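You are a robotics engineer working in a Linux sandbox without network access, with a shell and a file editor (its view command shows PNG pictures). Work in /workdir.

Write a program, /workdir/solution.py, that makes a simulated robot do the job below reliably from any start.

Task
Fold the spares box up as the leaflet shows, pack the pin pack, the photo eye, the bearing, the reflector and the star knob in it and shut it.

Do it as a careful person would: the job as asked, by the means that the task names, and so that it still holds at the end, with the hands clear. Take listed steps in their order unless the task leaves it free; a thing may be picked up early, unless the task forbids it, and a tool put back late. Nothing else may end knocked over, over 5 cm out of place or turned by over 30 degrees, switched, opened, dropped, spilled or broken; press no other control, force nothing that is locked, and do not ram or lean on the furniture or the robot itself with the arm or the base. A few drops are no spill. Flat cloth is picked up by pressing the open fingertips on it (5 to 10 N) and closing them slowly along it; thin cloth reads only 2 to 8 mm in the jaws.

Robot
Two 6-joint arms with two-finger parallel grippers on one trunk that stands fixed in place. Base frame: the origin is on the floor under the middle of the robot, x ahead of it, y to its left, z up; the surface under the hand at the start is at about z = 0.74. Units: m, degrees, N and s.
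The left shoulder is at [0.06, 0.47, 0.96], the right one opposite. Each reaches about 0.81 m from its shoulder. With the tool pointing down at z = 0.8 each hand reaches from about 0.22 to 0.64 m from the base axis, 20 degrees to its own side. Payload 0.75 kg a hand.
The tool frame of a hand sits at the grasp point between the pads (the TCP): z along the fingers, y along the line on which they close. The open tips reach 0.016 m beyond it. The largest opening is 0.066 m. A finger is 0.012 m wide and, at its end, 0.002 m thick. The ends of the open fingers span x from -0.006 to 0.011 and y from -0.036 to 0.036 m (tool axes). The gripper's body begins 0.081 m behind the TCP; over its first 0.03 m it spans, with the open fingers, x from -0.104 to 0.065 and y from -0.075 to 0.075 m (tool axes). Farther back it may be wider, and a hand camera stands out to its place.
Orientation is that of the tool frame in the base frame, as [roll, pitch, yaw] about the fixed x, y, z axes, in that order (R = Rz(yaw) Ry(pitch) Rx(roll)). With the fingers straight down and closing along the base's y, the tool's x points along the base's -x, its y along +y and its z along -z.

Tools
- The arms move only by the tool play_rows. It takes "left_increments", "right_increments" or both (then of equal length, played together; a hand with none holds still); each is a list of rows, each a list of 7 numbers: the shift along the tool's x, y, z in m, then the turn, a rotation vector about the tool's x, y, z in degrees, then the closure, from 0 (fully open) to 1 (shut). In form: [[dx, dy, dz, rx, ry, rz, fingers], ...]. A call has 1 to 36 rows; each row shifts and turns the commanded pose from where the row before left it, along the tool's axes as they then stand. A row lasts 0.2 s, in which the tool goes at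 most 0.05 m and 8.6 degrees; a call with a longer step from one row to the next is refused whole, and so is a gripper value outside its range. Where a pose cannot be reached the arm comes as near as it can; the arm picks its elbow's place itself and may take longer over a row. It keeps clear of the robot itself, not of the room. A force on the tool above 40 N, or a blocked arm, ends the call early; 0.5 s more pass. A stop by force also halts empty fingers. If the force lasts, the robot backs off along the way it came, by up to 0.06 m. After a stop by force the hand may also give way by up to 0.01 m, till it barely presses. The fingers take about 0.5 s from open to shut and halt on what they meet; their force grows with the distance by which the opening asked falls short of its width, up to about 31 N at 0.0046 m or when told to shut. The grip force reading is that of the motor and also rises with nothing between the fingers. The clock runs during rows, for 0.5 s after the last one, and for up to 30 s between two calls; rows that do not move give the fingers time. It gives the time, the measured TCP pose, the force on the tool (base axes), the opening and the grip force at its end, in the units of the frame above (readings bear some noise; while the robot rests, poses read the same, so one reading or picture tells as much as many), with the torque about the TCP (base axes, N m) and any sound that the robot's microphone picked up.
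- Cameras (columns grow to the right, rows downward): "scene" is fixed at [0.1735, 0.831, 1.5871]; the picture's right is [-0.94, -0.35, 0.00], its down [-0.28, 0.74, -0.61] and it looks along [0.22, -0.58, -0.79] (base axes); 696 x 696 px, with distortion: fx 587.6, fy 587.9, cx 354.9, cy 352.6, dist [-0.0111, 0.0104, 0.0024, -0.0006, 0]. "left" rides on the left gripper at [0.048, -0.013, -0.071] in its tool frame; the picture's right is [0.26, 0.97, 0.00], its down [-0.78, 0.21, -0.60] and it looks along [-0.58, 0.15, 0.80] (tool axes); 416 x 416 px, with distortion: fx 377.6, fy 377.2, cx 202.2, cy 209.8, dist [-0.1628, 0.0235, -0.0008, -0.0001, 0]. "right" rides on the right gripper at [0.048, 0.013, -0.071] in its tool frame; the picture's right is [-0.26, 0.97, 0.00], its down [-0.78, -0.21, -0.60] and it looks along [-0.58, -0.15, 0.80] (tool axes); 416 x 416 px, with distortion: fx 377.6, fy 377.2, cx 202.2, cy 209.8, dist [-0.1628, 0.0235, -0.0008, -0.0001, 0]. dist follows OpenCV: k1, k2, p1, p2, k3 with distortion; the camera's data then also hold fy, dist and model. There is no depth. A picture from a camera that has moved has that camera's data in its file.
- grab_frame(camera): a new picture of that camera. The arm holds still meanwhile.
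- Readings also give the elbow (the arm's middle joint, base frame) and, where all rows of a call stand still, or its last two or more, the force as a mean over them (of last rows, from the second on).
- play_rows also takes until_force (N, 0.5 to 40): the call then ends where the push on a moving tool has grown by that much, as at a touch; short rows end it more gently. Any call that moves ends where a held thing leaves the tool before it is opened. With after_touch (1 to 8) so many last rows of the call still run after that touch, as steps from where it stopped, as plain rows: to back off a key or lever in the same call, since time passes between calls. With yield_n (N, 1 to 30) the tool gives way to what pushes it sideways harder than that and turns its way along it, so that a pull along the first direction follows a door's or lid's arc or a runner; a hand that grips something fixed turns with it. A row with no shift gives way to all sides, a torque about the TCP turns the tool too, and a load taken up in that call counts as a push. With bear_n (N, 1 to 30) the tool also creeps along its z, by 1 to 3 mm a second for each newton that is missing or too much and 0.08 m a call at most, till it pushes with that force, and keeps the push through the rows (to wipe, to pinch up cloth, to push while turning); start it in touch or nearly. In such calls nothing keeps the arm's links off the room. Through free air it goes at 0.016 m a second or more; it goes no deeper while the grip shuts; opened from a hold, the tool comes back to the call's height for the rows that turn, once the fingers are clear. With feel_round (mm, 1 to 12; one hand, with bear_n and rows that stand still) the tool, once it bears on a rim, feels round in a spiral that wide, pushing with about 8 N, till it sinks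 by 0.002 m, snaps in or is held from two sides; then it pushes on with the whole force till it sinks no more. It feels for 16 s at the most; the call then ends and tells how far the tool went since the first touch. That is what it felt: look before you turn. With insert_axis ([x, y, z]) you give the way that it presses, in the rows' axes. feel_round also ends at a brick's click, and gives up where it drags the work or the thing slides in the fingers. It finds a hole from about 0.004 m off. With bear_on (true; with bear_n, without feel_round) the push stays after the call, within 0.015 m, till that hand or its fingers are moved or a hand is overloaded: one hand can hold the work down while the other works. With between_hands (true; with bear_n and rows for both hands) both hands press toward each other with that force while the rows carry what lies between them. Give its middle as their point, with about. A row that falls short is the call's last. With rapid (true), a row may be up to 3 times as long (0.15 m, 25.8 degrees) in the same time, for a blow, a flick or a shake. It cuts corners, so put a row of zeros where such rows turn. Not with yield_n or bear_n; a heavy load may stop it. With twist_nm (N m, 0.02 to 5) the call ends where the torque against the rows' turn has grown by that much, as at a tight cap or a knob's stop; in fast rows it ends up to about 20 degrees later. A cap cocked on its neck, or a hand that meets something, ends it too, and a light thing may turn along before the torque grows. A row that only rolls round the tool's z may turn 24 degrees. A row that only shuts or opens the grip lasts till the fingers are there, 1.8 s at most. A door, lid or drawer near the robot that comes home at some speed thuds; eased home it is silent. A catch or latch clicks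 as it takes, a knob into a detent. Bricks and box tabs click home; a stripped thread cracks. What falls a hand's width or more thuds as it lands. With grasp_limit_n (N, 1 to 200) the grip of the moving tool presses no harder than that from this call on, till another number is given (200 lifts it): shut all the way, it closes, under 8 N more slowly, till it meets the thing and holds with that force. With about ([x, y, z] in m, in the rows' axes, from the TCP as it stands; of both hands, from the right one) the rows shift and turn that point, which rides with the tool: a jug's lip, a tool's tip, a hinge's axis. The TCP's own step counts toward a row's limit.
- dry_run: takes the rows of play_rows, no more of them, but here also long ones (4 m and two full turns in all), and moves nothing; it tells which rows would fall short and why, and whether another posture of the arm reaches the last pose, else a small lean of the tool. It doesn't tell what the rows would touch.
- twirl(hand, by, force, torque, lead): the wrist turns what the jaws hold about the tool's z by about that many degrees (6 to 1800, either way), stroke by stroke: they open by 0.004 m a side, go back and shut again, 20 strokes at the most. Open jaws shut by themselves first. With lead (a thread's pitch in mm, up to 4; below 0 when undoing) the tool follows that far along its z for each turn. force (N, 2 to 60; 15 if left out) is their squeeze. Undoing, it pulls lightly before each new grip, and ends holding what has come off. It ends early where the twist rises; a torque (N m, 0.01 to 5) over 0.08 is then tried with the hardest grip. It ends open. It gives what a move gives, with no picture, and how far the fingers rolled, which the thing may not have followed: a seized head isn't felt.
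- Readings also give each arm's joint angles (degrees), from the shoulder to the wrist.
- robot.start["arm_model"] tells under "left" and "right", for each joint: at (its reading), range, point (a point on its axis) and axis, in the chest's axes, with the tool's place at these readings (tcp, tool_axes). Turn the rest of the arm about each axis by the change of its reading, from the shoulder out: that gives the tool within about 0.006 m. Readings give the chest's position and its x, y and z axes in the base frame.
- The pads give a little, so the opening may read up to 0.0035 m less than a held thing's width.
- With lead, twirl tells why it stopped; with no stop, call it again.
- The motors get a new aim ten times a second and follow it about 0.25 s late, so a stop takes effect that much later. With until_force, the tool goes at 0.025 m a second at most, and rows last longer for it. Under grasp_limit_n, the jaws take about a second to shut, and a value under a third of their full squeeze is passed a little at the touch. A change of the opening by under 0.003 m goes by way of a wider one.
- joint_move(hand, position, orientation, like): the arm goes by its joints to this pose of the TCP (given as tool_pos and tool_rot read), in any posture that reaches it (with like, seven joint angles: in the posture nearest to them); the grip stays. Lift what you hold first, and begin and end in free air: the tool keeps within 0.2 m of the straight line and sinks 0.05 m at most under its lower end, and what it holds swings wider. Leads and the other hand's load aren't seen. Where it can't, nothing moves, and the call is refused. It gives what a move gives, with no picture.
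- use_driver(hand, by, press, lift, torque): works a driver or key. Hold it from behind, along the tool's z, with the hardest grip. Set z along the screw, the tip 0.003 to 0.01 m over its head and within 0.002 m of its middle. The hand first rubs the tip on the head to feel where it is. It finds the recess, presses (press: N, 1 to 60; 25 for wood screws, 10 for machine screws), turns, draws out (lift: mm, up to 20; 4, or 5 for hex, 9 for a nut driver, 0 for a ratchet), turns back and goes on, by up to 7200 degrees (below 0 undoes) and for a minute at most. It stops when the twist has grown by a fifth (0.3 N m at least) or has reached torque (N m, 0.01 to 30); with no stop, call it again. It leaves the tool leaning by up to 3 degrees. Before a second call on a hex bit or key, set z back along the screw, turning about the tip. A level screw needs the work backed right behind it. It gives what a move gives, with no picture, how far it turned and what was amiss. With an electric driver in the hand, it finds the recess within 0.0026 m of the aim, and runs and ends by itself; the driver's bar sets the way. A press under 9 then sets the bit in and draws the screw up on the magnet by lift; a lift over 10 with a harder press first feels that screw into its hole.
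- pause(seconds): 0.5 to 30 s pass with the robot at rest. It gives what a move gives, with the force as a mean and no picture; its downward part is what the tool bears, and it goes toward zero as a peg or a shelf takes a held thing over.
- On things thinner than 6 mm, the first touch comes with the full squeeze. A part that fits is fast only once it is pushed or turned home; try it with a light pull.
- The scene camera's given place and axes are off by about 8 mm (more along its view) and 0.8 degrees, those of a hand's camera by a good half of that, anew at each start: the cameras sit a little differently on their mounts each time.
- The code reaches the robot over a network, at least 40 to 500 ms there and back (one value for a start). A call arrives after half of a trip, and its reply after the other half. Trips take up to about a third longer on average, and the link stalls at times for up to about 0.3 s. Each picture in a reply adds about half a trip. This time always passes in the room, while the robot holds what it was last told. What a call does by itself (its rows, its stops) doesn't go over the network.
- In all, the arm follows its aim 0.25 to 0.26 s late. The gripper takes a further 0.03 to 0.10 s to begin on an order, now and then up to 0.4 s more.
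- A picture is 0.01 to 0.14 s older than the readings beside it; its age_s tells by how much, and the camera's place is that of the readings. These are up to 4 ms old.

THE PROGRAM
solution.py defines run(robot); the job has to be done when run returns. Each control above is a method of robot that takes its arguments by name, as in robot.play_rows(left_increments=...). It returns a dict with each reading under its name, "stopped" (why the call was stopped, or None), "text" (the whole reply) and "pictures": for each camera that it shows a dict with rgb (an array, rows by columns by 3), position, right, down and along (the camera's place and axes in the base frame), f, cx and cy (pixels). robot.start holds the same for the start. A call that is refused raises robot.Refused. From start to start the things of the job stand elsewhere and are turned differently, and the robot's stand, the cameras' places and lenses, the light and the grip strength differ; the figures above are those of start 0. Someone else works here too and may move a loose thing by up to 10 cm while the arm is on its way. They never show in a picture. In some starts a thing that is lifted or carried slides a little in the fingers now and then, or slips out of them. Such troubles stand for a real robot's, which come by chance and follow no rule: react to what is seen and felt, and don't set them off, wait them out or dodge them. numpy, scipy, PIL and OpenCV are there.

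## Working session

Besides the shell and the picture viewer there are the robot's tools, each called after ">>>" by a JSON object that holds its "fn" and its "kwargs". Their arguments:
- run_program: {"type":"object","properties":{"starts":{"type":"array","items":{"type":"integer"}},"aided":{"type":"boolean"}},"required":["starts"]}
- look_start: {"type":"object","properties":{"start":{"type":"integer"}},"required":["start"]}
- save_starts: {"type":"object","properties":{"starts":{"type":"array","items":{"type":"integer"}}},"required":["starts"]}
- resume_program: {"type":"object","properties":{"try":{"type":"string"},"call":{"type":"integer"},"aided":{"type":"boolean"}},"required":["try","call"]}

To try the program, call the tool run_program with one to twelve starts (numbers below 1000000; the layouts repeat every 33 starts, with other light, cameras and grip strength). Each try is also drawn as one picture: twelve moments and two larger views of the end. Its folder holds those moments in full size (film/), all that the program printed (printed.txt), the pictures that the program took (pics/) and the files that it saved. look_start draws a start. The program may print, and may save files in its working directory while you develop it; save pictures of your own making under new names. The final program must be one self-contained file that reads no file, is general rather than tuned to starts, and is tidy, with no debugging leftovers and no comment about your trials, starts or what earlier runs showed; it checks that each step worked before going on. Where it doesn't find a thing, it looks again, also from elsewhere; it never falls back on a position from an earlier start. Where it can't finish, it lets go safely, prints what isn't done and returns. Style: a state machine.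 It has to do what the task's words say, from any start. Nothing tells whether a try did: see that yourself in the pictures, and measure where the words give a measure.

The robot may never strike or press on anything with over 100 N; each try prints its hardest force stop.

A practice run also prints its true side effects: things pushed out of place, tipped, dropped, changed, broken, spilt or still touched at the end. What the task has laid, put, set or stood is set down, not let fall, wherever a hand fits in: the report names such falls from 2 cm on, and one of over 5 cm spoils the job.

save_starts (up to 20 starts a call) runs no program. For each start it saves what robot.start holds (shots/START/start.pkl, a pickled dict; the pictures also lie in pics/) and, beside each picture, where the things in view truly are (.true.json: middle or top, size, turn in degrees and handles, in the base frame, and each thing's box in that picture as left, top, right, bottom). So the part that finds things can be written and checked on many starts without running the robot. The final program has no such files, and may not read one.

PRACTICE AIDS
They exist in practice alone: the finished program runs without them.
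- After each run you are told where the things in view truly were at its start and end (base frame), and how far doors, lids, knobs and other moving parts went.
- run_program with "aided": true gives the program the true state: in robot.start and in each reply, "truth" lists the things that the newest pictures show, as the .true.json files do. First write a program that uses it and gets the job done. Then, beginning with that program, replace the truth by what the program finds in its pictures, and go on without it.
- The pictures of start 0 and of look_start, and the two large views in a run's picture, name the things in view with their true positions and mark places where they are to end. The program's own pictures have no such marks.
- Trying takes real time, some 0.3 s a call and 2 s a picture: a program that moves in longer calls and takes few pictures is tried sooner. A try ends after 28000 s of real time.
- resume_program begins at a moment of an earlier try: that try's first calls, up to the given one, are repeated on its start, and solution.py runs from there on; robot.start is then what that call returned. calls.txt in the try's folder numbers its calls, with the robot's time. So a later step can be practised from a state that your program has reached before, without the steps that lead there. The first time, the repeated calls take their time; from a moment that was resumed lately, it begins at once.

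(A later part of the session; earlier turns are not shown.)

```bash
cd /workdir; cat lib/h_parts.py lib/i_bench.py
```

```text
# ---------------------------------------------------------------- the spare parts

WHITE, PRINT, BLUE, YELLOW, RED = (215, 215, 210), (165, 165, 162), (45, 80, 160), (205, 170, 25), (185, 30, 30)
ORANGE, STEEL, BLACK, BRASS = (175, 75, 55), (125, 125, 125), (55, 55, 55), (200, 160, 75)


def oblong(first, last, width):
    return np.array([(first, -width / 2, 0), (last, -width / 2, 0), (last, width / 2, 0), (first, width / 2, 0)], float)


def circle(diameter):
    return np.array([diameter / 2 * heading(a) for a in range(0, 360, 15)])


def traits(rgb):
    """Brightness, redness and yellowness, in a measure that the strength of the light only shifts."""
    red, green, blue = np.moveaxis(np.log(np.asarray(rgb, np.float32) + 20), -1, 0)
    return np.stack([(red + green + blue) / 3, red - green, 0.6 * (green - blue)], -1)


def dull_glare(picture, radius):
    """Paints over the glare and the print within each patch of glossy yellow."""
    red, green, blue = cv2.split(picture)
    yellow = (green > 1.9 * blue + 20) & (red > green)
    pale = (green > blue + 35) & (np.abs(red - green) < 0.07 * red) & (green > 200)
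    count, labels = cv2.connectedComponents(cv2.morphologyEx((yellow | pale).astype(np.uint8), cv2.MORPH_CLOSE, disc(radius)))
    for patch in (labels == label for label in range(1, count)):
        if (patch & yellow).sum() > 4 * radius ** 2:
            hull = cv2.fillConvexPoly(np.zeros(patch.shape, np.uint8), cv2.convexHull(cv2.findNonZero(patch.astype(np.uint8))), 1)
            picture[(hull > 0) & ~yellow] = np.percentile(picture[patch & yellow], 70, 0)


def lighten_card(picture, tan):
    """Makes all card equally light, so that its shaded corners do not pass for something black."""
    weight = np.clip((tan - 0.07) / 0.05, 0, 1)
    picture *= 1 + (weight * np.maximum(130 / (picture.mean(2) + 1) - 1, 0))[..., None]


class Part:
    """A part: its outline, its looks (layers of outline, foot, top and colour), how it is gripped and where it goes.

    It is gripped across its own y axis. period is the turn after which it looks the same, 0 for a round part.
    """

    def __init__(self, name, outline, height, period, width, level, berth, tint, layers):
        self.name, self.outline, self.height, self.period = name, outline, height, period
        self.width, self.level, self.berth, self.tint, self.layers = width, level, berth, tint, layers
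        self.p, self.yaw, self.packed = None, 0.0, False
        self.enough = 0.65 if tint == BLACK else 0.5
        length, breadth = outline[:, :2].max(0)
        self.block = np.array([(-length, -breadth, level - height), (length, breadth, level)])

    def points(self, p=None, yaw=None):
        """Points round the part's top."""
        p, yaw = (self.p, self.yaw) if p is None else (p, yaw)
        ring = np.concatenate([corner + np.arange(0, length, 12)[:, None] * along
                               for corner, along, length, _ in zip(*sides_of(self.outline[:, :2]))])
        return p + np.c_[ring, np.full(len(ring), self.height)] @ rot(yaw * Z).T

    def sketch(self, view, p, yaw, window, ground):
        """How the part would look on a raster, and the cells that it and a margin round it cover."""
        picture = np.zeros(window.points.shape, np.float32) + ground
        covered = np.zeros(window.points.shape[:2], np.float32)
        for outline, foot, top, colour in self.layers:
            flat = p + outline @ rot(yaw * Z).T
            for solid, shade in ((np.r_[flat + foot * Z, flat + top * Z], 0.62), (flat + top * Z, 1.0)):
                cells = window.shadow(view, [solid])
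                picture[cells > 0] = shade * vec(*colour)
                covered = np.maximum(covered, cells)
        return picture, cv2.dilate(covered, disc(int(7 / window.step)))

    def match(self, view, p, reach, step, yaws, allowed=None):
        """The likeness (up to 1), place and heading of the best match within reach of p."""
        level = p[2] + self.layers[-1][2]
        area, window = around(p, reach, step, level), around(p, np.abs(self.outline).max() + 22, step, level)
        rim = len(window.points) // 2 * step
        whole = Raster(area.low - rim, area.points[-1, -1, :2] + rim, step, level)
        picture = whole.of(view, view.soft)
        seen = picture.any(2) & (whole.of(view, view.arms) < 0.5)
        if seen.sum() < 100:
            return 0.0, p, self.yaw
        if self.tint == BLACK:
            lighten_card(picture, whole.of(view, view.tan))
        picture[~seen] = ground = np.median(picture[seen], 0)
        if self.tint == YELLOW:
            dull_glare(picture, int(5 / step))
        picture = traits(picture) - traits(ground)
        energy, open_cells = (picture ** 2).sum(2), 1 if allowed is None else allowed(area.points)
        hue = (traits(self.tint) - traits(ground)) * np.float32((1, 0, 0) if self.tint == BLACK else (0, 1, 1))
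        tint = picture @ (hue / (hue @ hue))
        found = []
        for yaw in yaws:
            drawn, mask = self.sketch(view, p, yaw, window, ground)
            sketch = traits(cv2.GaussianBlur(drawn, (0, 0), 0.8))
            sketch = (sketch - sketch[mask > 0].mean(0)) * mask[..., None]
            sums = [cv2.matchTemplate(image, mask, cv2.TM_CCORR) for image in (energy, *cv2.split(picture))]
            spread = np.maximum(sums[0] - sum(s ** 2 for s in sums[1:]) / mask.sum(), 0.35 * (sketch ** 2).sum())
            likeness = cv2.matchTemplate(picture, sketch, cv2.TM_CCORR) / np.sqrt(spread * (sketch ** 2).sum())
            tinted = cv2.erode((np.abs(drawn - self.tint).sum(2) < 60).astype(np.float32), disc(int(1.5 / step)))
            likeness *= np.clip(cv2.matchTemplate(tint, tinted, cv2.TM_CCORR) / max(tinted.sum(), 1) / 0.4, 0, 1)
            found.append((*peak_of(likeness * open_cells, area), yaw))
        likeness, place, yaw = max(found, key=lambda f: f[0])
        return likeness, place + p[2] * Z, yaw

    def find(self, view, p, reach, allowed=None):
        """A coarse search, then a fine one."""
        _, p, yaw = self.match(view, p, reach, 2.5, np.arange(0, max(self.period, 1), 15), allowed)
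        return self.match(view, p, 6, 1.0, yaw + np.arange(-10, 11, 2) if self.period else [0.0])

    def spot(self, view, reach):
        """Looks for the part near where it was; notes its place if it is there."""
        likeness, p, yaw = self.find(view, self.p, reach)
        if likeness > self.enough:
            self.p, self.yaw = p, yaw
        return likeness > self.enough


def spare_parts():
    """The parts, in the order in which they are packed. Berths are in the box's axes, with each part along its y."""
    return [
        Part('pin pack', oblong(-45, 45, 28), 22, 360, 28, 6, (-48, 0), BLUE,
             [(oblong(-45, 45, 28), 0, 22, WHITE), (oblong(-28, 41, 12), 22, 22, PRINT), (oblong(-45, -32, 28), 22, 22, BLUE)]),
        Part('photo eye', oblong(-35, 35, 30), 20, 180, 30, 6, (-6, -22), YELLOW, [(oblong(-23, 23, 30), 0, 20, YELLOW)]),
        Part('bearing', circle(40), 17, 0, 40, 5, (41, -30), ORANGE,
             [(circle(40), 0, 17, STEEL), (circle(35), 17, 17, ORANGE), (circle(23), 17, 17, STEEL), (circle(17), 17, 17, BLACK)]),
        Part('reflector', oblong(-25, 25, 36), 16, 180, 36, 5, (43, 27), RED,
             [(oblong(-25, 25, 36), 0, 15, WHITE), (oblong(-22, 22, 30), 16, 16, RED)]),
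        Part('star knob', circle(40), 24, 0, 36, 5, (-4, 37), BLACK,
             [(circle(37), 0, 12, BLACK), (circle(18), 12, 24, BLACK), (circle(11), 24, 24, BRASS)]),
    ]


# ---------------------------------------------------------------- knowing where things are, and getting about among them

AMPLE = 12.0


class Bench(Rig):
    """The robot at its table: it keeps track of the box and the parts, and moves the hands clear of them."""

    def __init__(self, robot):
        super().__init__(robot)
        view = self.belief.adopt(View('scene', robot.start['pictures']['scene']))
        self.table, self.parts, self.box_found = Table(view), spare_parts(), False
        self.home = {hand: self.rest_pose(hand, view.p) for hand in HANDS}
        self.unsure, self.stuck = {}, 0
        self.belief.expect_box(vec(400, 250, 0), 0)

    @property
    def box(self):
        return self.belief.box

    # ---- getting about

    @staticmethod
    def rest_pose(hand, eye):
        """A pose beside the shoulder in which the arm hides least of the table from the scene camera."""
        spots = Raster((230, -350), (650, 650), 50).points.reshape(-1, 3)
        sight = spots[:, None] + (eye - spots)[:, None] * np.arange(100, 620, 25)[:, None] / eye[2]

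        def cost(pose):
            joints, _, p, _ = chain(hand, inverse(hand, *pose))
            near = [distance_to_line(sight, a, b) < radius for a, b, radius in
                    ((joints[1], joints[2], 50), (joints[2], joints[3], 45), (joints[3], p, 95))]
            return np.any(near, 0).any(1).sum() + np.linalg.norm(p - vec(400, 100, 0)) / 100
        ways = [-MIRROR[hand] * a for a in range(-90, 136, 15)]
        return min(((SHOULDER[hand] + 260 * heading(a) + 5 * Z, tool(a)) for a in ways), key=cost)

    def obstacles(self, hand=None, box=None, without=None):
        """Points on all that a hand must keep clear of; with a hand named, on the other arm too.

        The box counts as it stands, unless another one is given in its stead or False leaves it out.
        """
        clouds = [self.table.leaflet] + ([self.arm[OTHER[hand]].cloud()] if hand else [vec(2000, 0, 0)[None]])
        clouds += [part.points() for part in self.parts if part.p is not None and part is not without]
        if box is not False and self.box_found:
            cloud = box_cloud(box or self.box)
            clouds.append(cloud[cloud[:, 2] > 8])
        return np.concatenate(clouds)

    def ease(self, hand, poses, cloud, gap=WIDEST, load=None):
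        """The least margin, in degrees of joint travel or millimetres of clearance, of some poses; at most AMPLE."""
        least = min([AMPLE] + [room(hand, *pose[:2]) for pose in poses])
        if least < 0:
            return least - AMPLE
        blocks = hand_blocks(gap) if load is None else np.r_[hand_blocks(gap), [load.block]]
        return min([least] + [min(stoop(hand, *pose[:2]), clearance(hand, *pose[:2], blocks, cloud)) for pose in poses])

    def travel(self, hand, p, R, gap=None, height=80.0):
        """Through free air: up, across by the joints and down again, as low as the things in the way allow."""
        arm, cloud, routes = self.arm[hand], self.obstacles(hand), []
        for rise, draw in product((0, 30, 70, 130), (0, 120)):
            ends = [raised(hand, at, axes, height + rise) for at, axes in ((arm.p, arm.R), (p, R))]
            if min(room(hand, *end) for end in ends) < 0:
                continue
            first, last = (inverse(hand, *end) for end in ends)
            route = []
            for t in np.linspace(0, 1, int(np.abs(last - first).max() / 7) + 2):
                at, axes = forward(hand, first + (last - first) * t)
                at = at + draw * sin(180 * t) * unit((SHOULDER[hand] - at) * (1, 1, 0))
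                route.append(raised(hand, at, axes, min(ends[0][0][2], ends[1][0][2])))
            spare = [clearance(hand, *pose, hand_blocks(max(arm.gap, gap or 0)) if arm.load is None else
                               np.r_[hand_blocks(arm.opening), [arm.load.block]], cloud)
                     if room(hand, *pose) > 0 else -100 for pose in route]
            routes.append((min(spare), route))
            if min(spare) > 8:
                break
        if not routes:
            raise Trouble(f'the {hand} hand has no way to {p.round()}')
        route = max(routes, key=lambda r: r[0])[1]
        self.move(**{hand: [to(*route[0]), to(gap=gap, push=0)] + [to(*pose) for pose in route[1:]] + [to(p, R)]},
                  stride=40, turn=8, free=True)

    def rest(self, *hands):
        for hand in hands:
            if np.linalg.norm(self.arm[hand].p - self.home[hand][0]) > 30:
                self.travel(hand, *self.home[hand], WIDEST, 120)

    def withdraw(self, hand):
        """Stops pushing, loosens the grip and draws the fingers back and up."""
        arm = self.arm[hand]
        if arm.p[2] > 190:
            return
        gap = min(WIDEST, arm.opening + 12) if arm.opening > 1 else 0
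        self.move(**{hand: [to(push=0), to(gap=gap), to(), to()]})
        p = arm.p - 35 * arm.R[:, 2]
        self.move(**{hand: [to(p), to(*raised(hand, p, arm.R, p[2] + 45))]}, stride=15, free=True)

    # ---- looking

    def doubt(self, names, *outcomes):
        """Notes that one crease or a tuple of them is being worked: the next look tries these outcomes, the likeliest first."""
        self.unsure[names] = [dict(zip(np.atleast_1d(names).tolist(), np.atleast_1d(angles))) for angles in outcomes]
        for name, angle in self.unsure[names][0].items():
            self.belief.expect_fold(name, angle, 7)

    def best_fit(self, prior, views, widest=40):
        """Fits the box; tries the other outcomes for the creases being worked, and other angles for any panel that is amiss."""
        def retry(folds):
            trial = prior.copy()
            for crease, angle in {**{crease: best.box.fold[crease] for crease in unsure}, **folds}.items():
                trial.expect_fold(crease, angle, 7)
            return trial.fit(views, widest)
        best, unsure = prior.copy().fit(views, widest), {name for outcomes in self.unsure.values() for name in outcomes[0]}
        for outcomes in self.unsure.values():
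            for outcome in outcomes[1:]:
                if (trial := retry(outcome)).merit > best.merit + 3:
                    best = trial
        for name in CREASES:
            panel, worked = NAMES.index(name), name in unsure
            if best.agreement() > 0.45 and (best.agreement(name) < 0.6 if worked else best.missed[panel] > max(8, best.matched[panel])):
                trial = retry({name: best.scan(views, name)})
                if trial.merit > best.merit + 8 and (worked or trial.matched[panel] > max(8, 1.5 * trial.missed[panel])):
                    best = trial
                    unsure.add(name)
        return best

    def believe(self, belief, views):
        self.belief, self.unsure = belief, {}
        for view in views:
            belief.place(view)

    def look(self, *cameras, shift=2.5, enough=0.5):
        """Fits the box to new pictures, and gives the first of them."""
        views = [self.picture(camera) for camera in cameras]
        self.belief.expect_box(shift=shift, turn=shift / 2.5)
        self.belief.loosen_folds(1.0)
        best = self.best_fit(self.belief, views)
        if best.agreement() < enough and 'scene' not in cameras:
            views.append(self.picture('scene'))
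            best = self.best_fit(self.belief, views)
        if best.agreement() < enough:
            raise Trouble('the box is not as it was')
        self.believe(best, views)
        return views[0]

    def find_box(self, view):
        """Searches a whole scene picture for the box."""
        trials = []
        for box in search_box(view, self.box, range(-180, 180, 4))[:3]:
            trial = self.belief.copy()
            trial.expect_box(box.p, box.yaw, 60, 5)
            trial.loosen_folds(2.0)
            trials.append(self.best_fit(trial, [view], 14))
            if trials[-1].agreement() > 0.65:
                break
        best = max(trials, key=lambda belief: belief.merit, default=None)
        if best is None or best.agreement() < 0.45:
            raise Trouble('the box is not to be seen')
        self.believe(best, [view])
        self.box_found = True

    def sight_box(self, hand):
        """Fits the box to a hand's picture, however far off that hand's readings may be; tells whether that worked."""
        view, trial = self.picture(hand), self.belief.copy()
        for box in search_box(view, trial.box, trial.box.yaw + np.arange(-9, 10, 3))[:1]:
            trial.take_in(view, box)
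        if trial.fit([view], 20).agreement() < 0.65 or trial.matched.sum() < 60:
            return False
        self.believe(trial, [view])
        self.arm[hand].settle()
        return True

    def viewpoints(self, hand, target, distances):
        """Free poses from which the hand camera sees a spot: distance, pose and wrist angles."""
        cloud, azimuth, found = self.obstacles(hand), bearing(target - SHOULDER[hand]), []
        for distance, swing, elevation, spin in product(distances, (0, -30, 30, -60, 60), (60, 45, 33), (0, -40, 40, -80, 80)):
            p, R = self.aimed(hand, target, distance, azimuth + swing, elevation, spin)
            if 240 < p[0] < 540 and p[2] > 85 and -R[2, 2] > cos(40) and self.ease(hand, [(p, R)], cloud) > 10:
                wrist = inverse(hand, p, R)[3:]
                if abs(wrist[2]) < 100:
                    found.append((distance, (p, R), wrist))
        return found

    def find_parts(self, view):
        """Looks all over the table in a picture for the parts that are neither packed nor out of its sight."""
        def in_sight(points):
            uv = view.project(points)
            return view.inside(uv, 8) & (sample(covered, uv) < 0.5)

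        def allowed(points):
            leaflet = np.interp(points[..., 1], *self.table.front.T[1::-1], left=1e3, right=1e3) if len(self.table.front) else 1e3
            return (self.table.margin(points) > 0) & (points[..., 0] < np.minimum(leaflet, 760)) & in_sight(points)
        covered = np.maximum(cv2.dilate(view.arms, disc(8)), silhouette(self.box, view))
        for part in self.parts:
            if part.packed or (part.p is not None and (not in_sight(part.points()).all() or part.spot(view, 20))):
                continue
            likeness, p, yaw = part.find(view, vec(450, 80, 0), 560, allowed)
            if likeness > part.enough + (0 if part.p is None else 0.1):
                part.p, part.yaw = p, yaw

    def seek(self, part, hand):
        """Looks for a part from farther off, all round where it was."""
        for _, pose, _ in sorted(self.viewpoints(hand, part.p, (260, 330)), key=lambda option: -option[1][0][2])[:4:3]:
            self.travel(hand, *pose, WIDEST)
            if part.spot(self.picture(hand), 130):
                part.packed = part.packed and np.abs(self.box.local(part.p)).max() < 85
                return
        part.p, part.packed = None, False
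        raise Trouble(f'the {part.name} is not where it was')

    def hunt_parts(self):
        """Looks over the table with both hand cameras till every part has been seen."""
        for hand, x, y in (('right', 420, -200), ('right', 420, 0), ('left', 480, 200), ('right', 580, -150), ('left', 420, 450)):
            if all(part.p is not None for part in self.parts):
                return
            self.rest(OTHER[hand])
            options = self.viewpoints(hand, vec(x, y, 0), (330, 400))
            if options:
                self.travel(hand, *max(options, key=lambda o: o[1][0][2])[1], WIDEST)
                self.find_parts(self.picture(hand))
        if any(part.p is None for part in self.parts):
            raise Trouble('a part is not to be found')
```

```bash
cd /workdir; cat lib/e_arm.py lib/f_fold.py lib/x_dev.py
```

```text
# ---------------------------------------------------------------- moving the arms

WIDEST, LEAST_CHANGE = 66.0, 3.3
JOINT_GIVE = vec(0.73, 0.22, 0.25, 1.05, 0.7, 4.0)  # degrees for each newton metre


class Trouble(Exception):
    """A step cannot be done as planned."""


class Stopped(Trouble):
    """The robot ended a move early."""


def trailing(q, way):
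    """How far each joint's aim must lead for the joint to rest at q after moving the given way (-1 to 1)."""
    upper, fore = sin(q[1] + BEND), sin(q[1] + q[2])
    high = vec(0.3, -0.3 - 0.3 * upper, 0.05, 0.25, 0.2, 0.3)
    low = vec(-0.28, -0.39 - 1.25 * upper - 0.79 * fore, -0.85, -0.05, -0.05, -0.25)
    return (high + low) / 2 + way * (high - low) / 2


def to(p=None, R=None, gap=None, push=None):
    """A waypoint: place and axes of the fingertips, gap between them, force to exert. None keeps what was before."""
    return p, R, gap, None if push is None else np.zeros(3) + push


def raised(hand, p, R, height):
    """The pose lifted to at least a height, and drawn in as far as the arm's length then asks."""
    p = vec(p[0], p[1], max(p[2], height))
    for _ in range(10):
        if room(hand, p, R) < 0.5:
            p = p + 5 * unit((SHOULDER[hand] - p) * (1, 1, 0))
    return p, R


class Arm:
    """Turns true fingertip poses into rows, allowing for the joints' offsets, friction and give."""

    def __init__(self, rig, hand):
        self.rig, self.hand = rig, hand
        self.way, self.push, self.load = np.zeros(6), np.zeros(3), None
        self.gap = self.order = min(self.opening, WIDEST)
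        self.settle()

    @property
    def joints(self):
        return inverse(self.hand, *read_pose(self.rig.readings, self.hand))

    @property
    def pose(self):
        return forward(self.hand, self.joints + self.rig.belief.offsets(self.hand))

    @property
    def opening(self):
        return self.rig.readings[self.hand + '_opening'] * 1000

    @property
    def squeeze(self):
        return self.rig.readings[self.hand + '_finger_force']

    @property
    def torque(self):
        return np.array(self.rig.readings[self.hand + '_wrist_torque'])

    def solids(self):
        """The corners of blocks that hold the whole arm as it stands."""
        joints, _, p, R = chain(self.hand, self.joints + self.rig.belief.offsets(self.hand))
        cube = (2 * CORNERS - 1) * 0.8 * LINK_RADIUS
        links = [np.r_[start + cube, end + cube] for start, end in zip(joints[1:3], joints[2:4])]
        return links + list(block_corners(hand_blocks(self.opening), p, R))

    def fingers(self):
        """The corners of solids that hold the two fingers."""
        p, R = self.pose
        half = self.opening / 2
        corners = np.array([(x, y, z) for z, low, high in ((1, half, half + 5), (-30, half, half + 22), (-62, 0.5 * half, half + 30))
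                            for y in (low, high) for x in (-9, 10)])
        return [p + corners * (1, side, 1) @ R.T for side in (-1, 1)]

    def cloud(self):
        """Points all over the hand and the forearm."""
        joints, _, p, R = chain(self.hand, self.joints + self.rig.belief.offsets(self.hand))
        hand = [np.stack(np.meshgrid(*[np.linspace(a, b, int((b - a) / 25) + 2) for a, b in block.T]), -1).reshape(-1, 3)
                for block in hand_blocks(self.opening)]
        forearm = np.linspace(joints[2], joints[3], 10)[:, None] + LINK_RADIUS * np.r_[np.eye(3), -np.eye(3)]
        return np.r_[p + np.concatenate(hand) @ R.T, forearm.reshape(-1, 3)]

    def settle(self):
        """In free air: takes the arm's aim to be the one that leaves it where it now rests."""
        self.goal = self.joints
        self.aim = forward(self.hand, self.goal + trailing(self.goal, self.way))
        self.p, self.R = self.pose

    def halt(self):
        """After a stop the robot holds the arm where it stands, and pushes no more."""
        self.way, self.push = np.zeros(6), np.zeros(3)
        self.settle()
        if self.squeeze < 3:
            self.gap = self.order = min(self.opening, WIDEST)

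    def solve(self, p, R):
        if room(self.hand, p, R) < 0:
            raise Trouble(f'the {self.hand} hand cannot reach {p.round()}')
        return inverse(self.hand, p, R) - self.rig.belief.offsets(self.hand)

    def steps(self, waypoints, stride, turn):
        p, R, gap, push = self.p, self.R, self.gap, self.push
        steps = []
        for waypoint in waypoints:
            p1, R1, gap1, push1 = (old if new is None else new for old, new in zip((p, R, gap, push), waypoint))
            swing = rotvec(R.T @ R1)
            need = max(np.linalg.norm(p1 - p) / stride, np.linalg.norm(swing) / turn, np.linalg.norm(push1 - push) / 4)
            count = max(1, int(np.ceil(need - 1e-6)))
            steps += [(p + (p1 - p) * t, R @ rot(swing * t), gap + (gap1 - gap) * t, push + (push1 - push) * t)
                      for t in np.arange(1, count + 1) / count]
            p, R, gap, push = p1, R1, gap1, push1
        return steps

    def orders(self, gaps):
        """The gripper's orders for a run of gaps: it answers a small change by opening first, so changes are pooled."""
        orders = [gaps[-1]]
        for gap in gaps[-2::-1]:
            orders.append(gap if abs(gap - orders[-1]) > LEAST_CHANGE else orders[-1])
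        return [self.order if abs(order - self.order) <= LEAST_CHANGE else order for order in orders[::-1]]

    def row(self, step, order):
        q = self.solve(*step[:2])
        load = np.degrees(jacobian(self.hand, q)[0]).T @ step[3] / 1000
        loaded = min(1, np.linalg.norm(step[3]) / 8)
        self.way = np.clip(self.way + (q - self.goal) / 0.08, -1, 1)
        way = (1 - loaded) * self.way + loaded * 0.6 * np.clip(load / 2, -1, 1)
        p, R = forward(self.hand, q + JOINT_GIVE * load + trailing(q, way))
        p0, R0 = self.aim
        shift = (p - TIP_BEYOND_TCP * R[:, 2] - p0 + TIP_BEYOND_TCP * R0[:, 2]) @ R0
        turn = rotvec(R0.T @ R)
        shift, turn = shift * min(1, 49.5 / (np.linalg.norm(shift) + 1e-9)), turn * min(1, 8.5 / (np.linalg.norm(turn) + 1e-9))
        R = R0 @ rot(turn)
        self.goal, self.aim = q, (p0 + R0 @ shift + TIP_BEYOND_TCP * (R - R0)[:, 2], R)
        self.p, self.R, self.gap, self.push = step
        self.order = order
        return [float(v) for v in (*shift / 1000, *turn, np.clip(1 - order / WIDEST, 0, 1))]


class Rig:
    """The robot: both arms, the cameras and the belief that ties them to the box."""

    def __init__(self, robot):
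        self.robot, self.readings, self.clicks = robot, robot.start, 0
        self.belief = Belief(robot.start)
        self.arm = {hand: Arm(self, hand) for hand in HANDS}

    def move(self, stride=25.0, turn=6.0, free=False, grip=None, holding=False, **moves):
        """Leads the named hands through their waypoints together, with the grip's force limited to grip from then on.

        Card that slips from the fingers stops the robot; the move then goes on, unless a hand is meant to hold something.
        """
        options = {} if grip is None else {'grasp_limit_n': grip}
        paths = {hand: self.arm[hand].steps(waypoints, stride, turn) for hand, waypoints in moves.items()}
        length, done, slips = max(map(len, paths.values())), 0, 0
        for hand, path in paths.items():
            path += [path[-1]] * (length - len(path))
            for step in path:
                self.arm[hand].solve(*step[:2])
            paths[hand] = list(zip(path, self.arm[hand].orders([step[2] for step in path])))
            holding |= self.arm[hand].load is not None
        while done < length:
            rows = {hand + '_increments': [self.arm[hand].row(*step) for step in path[done:done + 36]] for hand, path in paths.items()}
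            self.readings = self.robot.play_rows(**rows, **options)
            self.clicks += self.readings['text'].count('click')
            reason = self.readings['stopped'] or ('a pose was out of reach' if 'out of reach' in self.readings['text'] else '')
            if not reason:
                done += 36
                continue
            for hand in HANDS:
                if hand in paths or hand + ' hand' in reason:
                    self.arm[hand].halt()
            slipped = re.search(r'row (\d+).*left the tool', reason)
            if holding or not slipped or slips > 2:
                raise Stopped(reason)
            done, slips = done + int(slipped[1]) - 1, slips + 1
        if free:
            for hand in paths:
                self.arm[hand].settle()

    def wait(self, seconds):
        self.readings = self.robot.pause(seconds=seconds)

    def insist(self, hand, tolerance=1.0, most=25.0, tries=3):
        """Pushes harder or softer till a loaded hand stands where it was sent; gives the way still missing."""
        arm = self.arm[hand]
        for _ in range(tries):
            miss = arm.p - arm.pose[0]
            if np.linalg.norm(miss) < tolerance:
                break
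            J = jacobian(hand, arm.goal)[0]
            push = arm.push + np.linalg.solve(J * JOINT_GIVE @ np.degrees(J).T / 1000, miss)
            self.move(**{hand: [to(push=push * min(1, most / np.linalg.norm(push))), to()]})
        return arm.p - arm.pose[0]

    def aimed(self, hand, target, distance, azimuth, elevation, spin=0):
        """The fingertips' pose at which the hand camera looks at a target, along a heading and downwards."""
        along = cos(elevation) * heading(azimuth) - sin(elevation) * Z
        right = heading(azimuth + 90)
        at, axes = self.belief.seat[hand]
        R = rot(spin * along) @ np.c_[right, np.cross(along, right), along] @ axes.T
        return target - distance * along - R @ at, R

    def picture(self, camera):
        view = self.belief.adopt(View(camera, self.robot.grab_frame(camera=camera)['pictures'][camera]))
        if camera in HANDS and self.arm[camera].opening > WIDEST - 3:
            self.belief.fit_fingertips(view, self.arm[camera].opening)
        return self.mask(view)

    def mask(self, view):
        """Marks what the arms hide in a scene picture, or the fingers in a hand's picture."""
        scene = view.camera == 'scene'
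        for solid in self.arm['left'].solids() + self.arm['right'].solids() if scene else self.arm[view.camera].fingers():
            cv2.fillConvexPoly(view.arms, cv2.convexHull(view.project(solid).round().astype(np.int32)), 1)
        if scene:
            view.hidden = np.maximum(view.hidden, view.arms)
        return view


# ---------------------------------------------------------------- folding a flap that lies on the table, with one hand

class Crease:
    """The upright plane across a crease whose parent panel lies on the table: u points outwards, z up.

    The inner finger stands on the parent and the outer finger works the flap. Roll swings the tips outwards.
    """

    def __init__(self, box, hand, name, along, pitch, lifted):
        self.hand, self.name, self.along, self.pitch, self.lifted = hand, name, along, pitch, lifted
        self.follow(box)
        facing = bearing(self.origin - SHOULDER[hand])
        self.side = 1 if abs(wrap(self.heading - 90 - facing)) < 90 else -1

    def follow(self, box):
        """Takes place and fold from the box. The inner wall and the narrow wall top before it count as one flap.

        Small folds are hard to see, so they go by whether the flap has been felt to lift.
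        """
        parent, at, out, _ = PANELS['top' if self.name == 'inner' else self.name]
        self.length = (np.subtract(PANELS[self.name][3], at) @ out).max()
        self.fold = box.fold[self.name] if box.fold[self.name] > (20 if self.lifted else 30) else 10.0 * self.lifted
        self.origin = box.on(parent, *(at + self.along * vec(-out[1], out[0]))) * (1, 1, 0)
        self.heading = bearing(box.R @ vec(*out, 0))

    def point(self, u, z):
        return self.origin + u * heading(self.heading) + z * Z

    def axes(self, roll):
        return tool(self.heading - 90 * self.side, roll, self.heading) @ rot(self.pitch * max(0, roll) / 42 * Y)

    def force(self, inwards, down):
        return -inwards * heading(self.heading) - down * Z

    def inner(self, u, z, roll, width, gap=None, push=None):
        """The waypoint that puts the inner finger's tip at (u, z)."""
        tip = self.point(u + width / 2 * cos(roll), z + width / 2 * sin(roll))
        return to(tip, self.axes(roll), width if gap is None else gap, push)

    def skin(self, fold):
        """(u, z) of the edge of the flap's outer face."""
        return vec(self.length * cos(fold) + CARD / 2 * sin(fold), CARD / 2 + self.length * sin(fold) - CARD / 2 * cos(fold))

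    def stance(self, most):
        """How far inside the crease the inner finger can stand with the outer one just clear of the flap."""
        return min(WIDEST - 2.5 - self.skin(self.fold)[0], most)

    def contact(self, inside, fold, roll):
        """The gap at which the outer finger meets the flap, and how far above its tip the flap's edge then is."""
        u, z = self.skin(fold) + (inside, -CARD)
        width, depth = u * cos(roll) + z * sin(roll), z * cos(roll) - u * sin(roll)
        if fold - roll > 90:
            width = (inside * sin(fold) + CARD / 2) / sin(fold - roll)
        return width, depth

    def rolling(self, inside, fold, roll, rolls):
        """The folds that the flap passes when its edge sticks to the rolling outer finger."""
        folds = np.arange(0.0, 135, 0.25)
        depth = self.contact(inside, fold, roll)[1]
        return [folds[np.argmin([abs(self.contact(inside, f, r)[1] - depth) for f in folds])] for r in rolls]


import pickle, sys, time, traceback
ASSIST=False
LIMIT={'roll_front':3,'crease_lid':20,'fold_back_ears':6,'raise_back':6,'pack':14}; SKIP=set()
np.set_printoptions(precision=1,suppress=True,linewidth=200)
TN={'left side':'side-','right side':'side+','left front ear':'front ear-','right front ear':'front ear+','left back ear':'back ear-','right back ear':'back ear+','front wall':'front','wall top':'top','inner wall':'inner','back wall':'back','lid':'lid','left lid wing':'wing-','right lid wing':'wing+','lid flap':'flap'}
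PARTN=('pin pack','photo eye','bearing','reflector','star knob')
KINDS=('Belief','Arm','Table','Part','Job')
def freeze(o,memo):
    if type(o).__name__ in KINDS:
        if id(o) not in memo:
            memo[id(o)]=d={'__kind':type(o).__name__}
            d.update({k:freeze(v,memo) for k,v in o.__dict__.items() if k not in('robot','readings')})
        return memo[id(o)]
    if type(o) is dict: return {k:freeze(v,memo) for k,v in o.items()}
    if type(o) in(list,tuple): return type(o)(freeze(v,memo) for v in o)
    return o
def thaw(o,memo):
    if type(o) is dict and '__kind' in o:
        if id(o) not in memo:
            C=globals()[o['__kind']]; memo[id(o)]=x=C.__new__(C)
            x.__dict__.update({k:thaw(v,memo) for k,v in o.items() if k!='__kind'})
        return memo[id(o)]
    if type(o) is dict: return {k:thaw(v,memo) for k,v in o.items()}
    if type(o) in(list,tuple): return type(o)(thaw(v,memo) for v in o)
    return o
def slim(r): return {k:v for k,v in r.items() if k not in('pictures','truth','arm_model')}
LOG=open('log.txt','w')
def say(*a,loud=False):
    print(*a,file=LOG,flush=True)
    if loud: _print(*a)
_print=print
class Spy:
    def __init__(s,robot): s.r=robot; s.start=robot.start; s.Refused=robot.Refused; s.log=[]; s.parts={}; s.last=robot.start; s.fold=dict.fromkeys(CREASES,0.0); s.box=None; s.n=0; s.note(robot.start); s.job=None; s.seen={}; s.calls=[]
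    def note(s,r):
        for t in r.get('truth',[]):
            if t['name'] in PARTN: s.parts[t['name']]=t
            if t['name']=='spares box': s.box=t
            elif t['name'][11:] in TN: s.fold[TN[t['name'][11:]]]=t['now']; getattr(s,'seen',{})[TN[t['name'][11:]]]=s.n
    def __getattr__(s,name):
        if name=='seen': raise AttributeError
        def call(**kw):
            r=getattr(s.r,name)(**kw); s.n+=1
            if name=='grab_frame':
                s.note(r); c=kw['camera']; pic=dict(r['pictures'][c]); pic['png']=cv2.imencode('.png',pic.pop('rgb'))[1].tobytes()
                s.log.append(dict(tag=s.job.state,cam=c,pic=pic,n=s.n,last=slim(s.last),truth={t['name']:t for t in r.get('truth',[])},fold=dict(s.fold),belief=freeze(s.job.belief.copy(),{}),unsure=dict(s.job.unsure)))
            else:
                s.last=r; fr=sys._getframe(1); names=[]
                while fr and len(names)<4: names.append(fr.f_code.co_name); fr=fr.f_back
                s.calls.append(dict(n=s.n,who=names,kw=kw,r=slim(r),cmd={h:(a.p,a.R,a.gap,a.push) for h,a in s.job.arm.items()},off={h:s.job.belief.offsets(h) for h in HANDS},box=(s.job.box.p,s.job.box.R)))
                for l in r['text'].split('\n'):
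                    if l and not l.startswith(('time:','left_','right_','chest','stops so')) and 'joints allow' not in l: say(f'   MSG#{s.n}',l[:130])
            return r
        return call
def truth_line(g):
    s=g.robot; b=g.box
    if not s.box: return ''
    d=from_metres(s.box['centre'])-b.p
    return f"err{d[:2]} {wrap(s.box['yaw']-b.yaw):.1f} "+' '.join(f'{k}={b.fold[k]:.0f}({a:.0f})' for k,a in s.fold.items() if abs(a-b.fold[k])>3.5 and s.seen.get(k,-9)>s.n-3)
def spy_on(C,name,after=None,before=None):
    f=getattr(C,name)
    def g(self,*a,**k):
        if before: before(self,*a,**k)
        r=f(self,*a,**k)
        if after: after(self,r,*a,**k)
        return r
    setattr(C,name,g)
def believed(g,belief,views):
    say(f"  #{g.robot.n} look {'+'.join(v.camera[0] for v in views)} {belief.matched.sum()}/{belief.missed.sum()} {truth_line(g)}",' '.join(f'->{k}={belief.box.fold[k]:.0f}' for k in g._u))
def assist(g):
    s=g.robot
    for k,a in s.fold.items():
        if s.seen.get(k,-9)>s.n-2 and abs(a-g.box.fold[k])>15:
            say(f'  WRONG {k} {g.box.fold[k]:.0f}->{a:.0f}')
            if ASSIST: g.belief.expect_fold(k,a,2)
spy_on(Bench,'believe',after=lambda g,r,b,v:(believed(g,b,v),assist(g)),before=lambda g,b,v:setattr(g,'_u',[k for o in g.unsure.values() for k in o[0]]))
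def fitted(g,r,*a,**k):
    if r.agreement()<0.55: say(f'  #{g.robot.n} poor fit {r.matched.sum()}/{r.missed.sum()}')
spy_on(Bench,'best_fit',after=fitted)
for nm in ('stow','take'): spy_on(Handler,nm,before=lambda g,*a,nm=nm:say(f' #{g.robot.n} {nm}',a[0].name,a[0].p[:2],*([a[1].hand,np.array(a[1][2:]),*a[2:]] if nm!='shift' else [])))
for nm in ('carry','drag'): spy_on(Handler,nm,before=lambda g,a,nm=nm:say(f' #{g.robot.n} {nm} from',g.box.p[:2],round(g.box.yaw),'to',getattr(a,'p',a)[:2]))
spy_on(Folder,'work',before=lambda g,c,*a:say(f' #{g.robot.n} work {c.name} {c.fold:.0f} along{c.along} pitch{c.pitch} at',g.box.p[:2],round(g.box.yaw)))
for nm in ('turn_ear','sweep','roll','straddle_front','lift_lid','push_up','lean_lid','tuck'): spy_on(Folder,nm,before=lambda g,*a,nm=nm:say(f' #{g.robot.n} {nm}',*a))
spy_on(Rig,'insist',after=lambda g,r,h,*a:say('   insist',h,r,g.arm[h].push))
def spotted(p,r,view,reach):
    s=SPY[0]; t=s.parts.get(p.name)
    if view.camera!='scene' or not r or not t or np.linalg.norm((from_metres(t['centre'])-p.p)[:2])>12: say(f'   spot {p.name} {view.camera[0]} {r}',*([p.p[:2],'err',(from_metres(t['centre'])-p.p)[:2],round(wrap(t['yaw']-p.yaw,180)) if p.period else '',f"z{t['centre'][2]*1000-740:.0f} tilt{t['tilt']}"] if t and p.p is not None else []))
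spy_on(Part,'spot',after=spotted)
SPY=[]
def print(*a,**k):
    if k: return _print(*a,**k)
    say(f'#{SPY[0].n}',*[str(x).replace('Trouble while ','').split('; the comm')[0][:110] for x in a],loud=True)
def stepping(g):
    s=g.robot
    pickle.dump(dict(job=freeze(g,{}),readings=slim(g.readings),n=s.n,fold=s.fold,box=s.box,parts=s.parts),open(f'ck_{s.n}.pkl','wb'))
    tag='recover' if g.shaken else g.state
    if tag!=getattr(s,'tag_'): say(f"#{s.n} t={g.readings['time']:.0f} [{time.time()-T0:.0f}s cpu {time.process_time()-C0:.0f}] {tag}",loud=False); s.tag_=tag
    if not g.shaken and g.visits[g.state]>=LIMIT.get(g.state,99) and g.state in SKIP:
        say(f'#{s.n} SKIP {g.state}',loud=True); g.state=list(g.STATES)[list(g.STATES).index(g.state)+1]
        for h in HANDS: g.let_go(h)
    if STOP and g.state==STOP and not g.shaken: raise KeyboardInterrupt
spy_on(Job,'step',before=stepping)
def run(robot):
    global T0,C0
    T0=time.time(); C0=time.process_time(); spy=Spy(robot); spy.tag_=None; SPY[:]=[spy]
    if RESUME:
        import base64; st=min((pickle.loads(base64.b64decode(r)) for r in RESUME.split()),key=lambda st:abs(st['readings']['time']-robot.start['time'])/100+np.linalg.norm(np.subtract(st['readings']['left_tool_pos'],robot.start['left_tool_pos']))+np.linalg.norm(np.subtract(st['readings']['right_tool_pos'],robot.start['right_tool_pos']))); say('resumed',st['n'],st['readings']['time'],robot.start['time']); g=thaw(st['job'],{}); g.robot=spy; g.readings=st['readings']; spy.fold,spy.box,spy.n,spy.parts=st['fold'],st['box'],st['n'],st['parts']
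        for old,new in zip(g.parts,spare_parts()): old.__dict__.update({k:v for k,v in new.__dict__.items() if k not in('p','yaw','packed')})
    else: g=Job(spy)
    spy.job=g
    import os; say('cwd',os.getcwd(),sys.argv)
    if 'variant' in globals(): say('variant',variant(g),loud=True)
    try: main(g) if 'main' in globals() else g.run()
    except KeyboardInterrupt: pass
    except Exception: say(traceback.format_exc()[-1500:],loud=True)
    finally:
        say(f"END #{spy.n} t={g.readings['time']:.0f} real {time.time()-T0:.0f}s cpu {time.process_time()-C0:.0f}s",g.state,dict(g.visits),loud=True)
        pickle.dump(spy.log,open('log.pkl','wb')); pickle.dump(spy.calls,open('calls.pkl','wb'))
```

```bash
cd /workdir; cat lib/a_geo.py lib/b_box.py
```

```text
import copy
import re
from collections import Counter, namedtuple
from itertools import product

import cv2
import numpy as np
from scipy.spatial.transform import Rotation

# Lengths are in millimetres and angles in degrees; heights count from the table top.
TABLE_HEIGHT = 740.0
X, Y, Z = np.eye(3)


# ---------------------------------------------------------------- geometry

def vec(*values):
    return np.array(values, float)


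def unit(v):
    return np.asarray(v, float) / np.linalg.norm(v)


def rot(v):
    """The rotation matrix of a rotation vector."""
    return cv2.Rodrigues(np.radians(np.asarray(v, float)))[0]


def rotvec(R):
    return Rotation.from_matrix(R).as_rotvec(degrees=True)


def heading(a):
    return vec(np.cos(np.radians(a)), np.sin(np.radians(a)), 0)


def bearing(v):
    return np.degrees(np.arctan2(v[1], v[0]))


def wrap(a, period=360):
    return (a + period / 2) % period - period / 2


def sin(a):
    return np.sin(np.radians(a))


def cos(a):
    return np.cos(np.radians(a))


def from_metres(p):
    return np.array(p, float) * 1000 - TABLE_HEIGHT * Z


def to_metres(p):
    return [float(v) for v in (p + TABLE_HEIGHT * Z) / 1000]


def tool(yaw, lean=0, towards=0):
    """Fingers down with the hand camera looking towards the heading yaw; the tips then swing by lean towards a heading."""
    return rot(-lean * heading(towards + 90)) @ rot(yaw * Z) @ np.diag([-1., 1, -1])


# ---------------------------------------------------------------- arm kinematics (poses are those of the fingertips)

HANDS = ('left', 'right')
OTHER = {'left': 'right', 'right': 'left'}
MIRROR = {'left': -1, 'right': 1}
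SHOULDER = {'left': vec(60, 470, 220), 'right': vec(60, -470, 220)}
UPPER_ARM, FOREARM, HAND_LENGTH, BEND = 305.9, 300.0, 215.7, 11.31
TIP_BEYOND_TCP = 16.0


def chain(hand, q):
    """Points on the six joint axes, the axes, and the pose of the fingertips."""
    m = MIRROR[hand]
    waist = rot(m * q[0] * Z)
    fore = waist @ rot((q[1] + q[2]) * Y)
    rolled = fore @ rot(m * q[3] * Z)
    R = rolled @ rot(q[4] * Y) @ rot(m * q[5] * Z)
    elbow = SHOULDER[hand] + UPPER_ARM * (waist @ rot((q[1] + BEND) * Y))[:, 2]
    wrist = elbow + FOREARM * fore[:, 2]
    points = np.array([SHOULDER[hand], SHOULDER[hand], elbow, wrist, wrist, wrist])
    axes = np.array([m * Z, waist[:, 1], waist[:, 1], m * fore[:, 2], rolled[:, 1], m * R[:, 2]])
    return points, axes, wrist + HAND_LENGTH * R[:, 2], R


def forward(hand, q):
    return chain(hand, q)[2:]


def jacobian(hand, q):
    """Shift of the tips (mm) and turn of the hand (degrees) for one degree of each joint."""
    points, axes, p, _ = chain(hand, q)
    return np.radians(np.cross(axes, p - points)).T, axes.T


def inverse(hand, p, R):
    """The six joint angles of a pose, or None where the arm is too short or too long."""
    m = MIRROR[hand]
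    w = p - HAND_LENGTH * R[:, 2] - SHOULDER[hand]
    d = np.linalg.norm(w)
    if not 10 < d < UPPER_ARM + FOREARM - 0.1:
        return None
    slope = np.degrees(np.arccos(w[2] / d))
    a = slope - np.degrees(np.arccos((UPPER_ARM ** 2 + d * d - FOREARM ** 2) / (2 * UPPER_ARM * d)))
    b = slope + np.degrees(np.arccos((FOREARM ** 2 + d * d - UPPER_ARM ** 2) / (2 * FOREARM * d)))
    M = (rot(bearing(w) * Z) @ rot(b * Y)).T @ R
    return vec(m * bearing(w), a - BEND, b - a + BEND, m * bearing(M[:, 2]),
               np.degrees(np.arccos(np.clip(M[2, 2], -1, 1))), m * bearing([-M[2, 0], M[2, 1]]))


def room(hand, p, R):
    """How many degrees a pose leaves before the nearest joint limit or straight joint (below 0: out of reach)."""
    q = inverse(hand, p, R)
    if q is None:
        return -10 - abs(np.linalg.norm(p - HAND_LENGTH * R[:, 2] - SHOULDER[hand]) - UPPER_ARM - FOREARM)
    return min((q - vec(-175, -104, 20, -175, 6, -175)).min(), (vec(175, 70, 178, 175, 126, 175) - q).min())


def stoop(hand, p, R):
    """A margin for how far the upper arm can still sink from a reachable pose; it may stall a little short of its limit."""
    return 2 * (66 - inverse(hand, p, R)[1])


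BODY_FRONT, BODY_TOP, PLATFORM_EDGE, LINK_RADIUS = 177.0, 185.0, 157.0, 35.0
CORNERS = np.array(list(product((0, 1), repeat=3)))


def hand_blocks(gap):
    """Blocks (lowest and highest corner, in tool axes from the fingertips) that hold the fingers, gripper and camera."""
    half = gap / 2
    return np.array([((-6, -half - 8, -14), (11, half + 8, 0)), ((-8, -half - 19, -40), (11, half + 19, -14)),
                     ((-12, -0.6 * half - 30, -97), (12, 0.6 * half + 30, -40)), ((-25, -75, -135), (25, 75, -97)),
                     ((-104, -27, -150), (-25, 27, -100)), ((25, -32, -110), (65, 32, -73)), ((-35, -35, -230), (35, 35, -135))])


def block_corners(blocks, p, R):
    return p + (blocks[:, :1] + CORNERS * (blocks[:, 1:] - blocks[:, :1])) @ R.T


def distance_to_line(points, start, end):
    way = end - start
    along = np.clip((points - start) @ way / (way @ way), 0, 1)
    return np.linalg.norm(points - start - along[..., None] * way, axis=-1)


def clearance(hand, p, R, blocks, cloud):
    """How far a reachable pose keeps hand and forearm from a cloud of points, the robot's body and the table."""
    corners = block_corners(blocks, p, R)
    body = np.maximum(corners[..., 0] - BODY_FRONT, corners[..., 2] - BODY_TOP).min()
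    local = ((cloud - p) @ R)[:, None]
    things = np.linalg.norm(np.maximum(0, np.maximum(blocks[:, 0] - local, local - blocks[:, 1])), axis=2).min()
    elbow, wrist = chain(hand, inverse(hand, p, R))[0][2:4]
    return min(body, corners[3:7, :, 2].min(), things - 3, distance_to_line(cloud, elbow, wrist).min() - LINK_RADIUS)


# ---------------------------------------------------------------- the box

CARD = 3.0


def both_ways(half):
    """An outline from its half on the +x side."""
    return half + [(-x, y) for x, y in reversed(half)]


def box_panels():
    """Each panel of the flat blank: its parent, a point of its crease, the way out from the crease, its outline.

    The base is centred on the origin and +y points to the lid. Names end in + or - by their side of the x axis.
    """
    panels = {
        'base': (None, (0, 0), (0, 0), both_ways([(86.5, -79), (86.5, 79)])),
        'front': ('base', (0, -79), (0, -1), both_ways([(87.2, -126.3), (87.2, -84), (86, -79)])),
        'top': ('front', (0, -124), (0, -1), both_ways([(83.3, -131), (83.3, -124)])),
        'inner': ('top', (0, -131), (0, -1), both_ways([(80.2, -175), (83.5, -131)])),
        'back': ('base', (0, 79), (0, 1), both_ways([(85.7, 79), (85.7, 124)])),
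        'lid': ('back', (0, 124), (0, 1), both_ways([(82.5, 124), (82.5, 272.5)])),
        'flap': ('lid', (0, 272.5), (0, 1), both_ways([(77, 272.5), (65.5, 310)])),
    }
    paired = {
        'side': ('base', (86.5, 0), (1, 0), [(86.5, -76), (131.5, -76), (131.5, 76), (86.5, 76)]),
        'front ear': ('side', (109, -76), (0, -1), [(88.5, -136), (119.5, -136), (129.5, -115), (129.5, -76), (88.5, -76)]),
        'back ear': ('side', (109, 76), (0, 1), [(88.5, 76), (129.5, 76), (129.5, 109), (119, 129), (88.5, 129)]),
        'wing': ('lid', (82.5, 200), (1, 0), [(82.5, 130), (94, 135), (103, 145), (119, 172), (119, 252), (82.5, 267)]),
    }
    for sign, mark in ((1, '+'), (-1, '-')):
        for name, (parent, at, out, outline) in paired.items():
            panels[name + mark] = (parent + mark if parent in paired else parent, (sign * at[0], at[1]),
                                   (sign * out[0], out[1]), [(sign * x, y) for x, y in outline][::sign])
    return panels


PANELS = box_panels()
NAMES = list(PANELS)
CREASES = NAMES[1:]


def carried_by(name):
    """The creases between the base and a panel."""
    return [] if name == 'base' else [name] + carried_by(PANELS[name][0])


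class Box:
    """Where the box stands (p: the middle of the base's underside, R: its axes) and how far each crease is folded."""

    def __init__(self, p, R, fold=None):
        self.p, self.R = np.array(p, float), np.array(R, float)
        self.fold = {**dict.fromkeys(CREASES, 0.0), **(fold or {})}

    def but(self, fold=None):
        return Box(self.p, self.R, {**self.fold, **(fold or {})})

    @property
    def yaw(self):
        return bearing(self.R[:, 0])

    def at(self, x, y, z=0):
        return self.p + self.R @ vec(x, y, z)

    def local(self, point):
        return (point - self.p) @ self.R

    def frames(self):
        """For each panel the turn and shift that take the flat blank's middle plane to its place."""
        frames = {'base': (self.R, self.at(0, 0, CARD / 2))}
        for name in CREASES:
            parent, at, out, _ = PANELS[name]
            R, t = frames[parent]
            turn = rot(self.fold[name] * vec(out[1], -out[0], 0))
            at = vec(*at, 0)
            frames[name] = R @ turn, t + R @ (at - turn @ at)
        return frames

    def on(self, name, x, y, z=0):
        """A point of the flat blank (z from its middle plane) as it now lies with its panel."""
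        R, t = self.frames()[name]
        return t + R @ vec(x, y, z)
```

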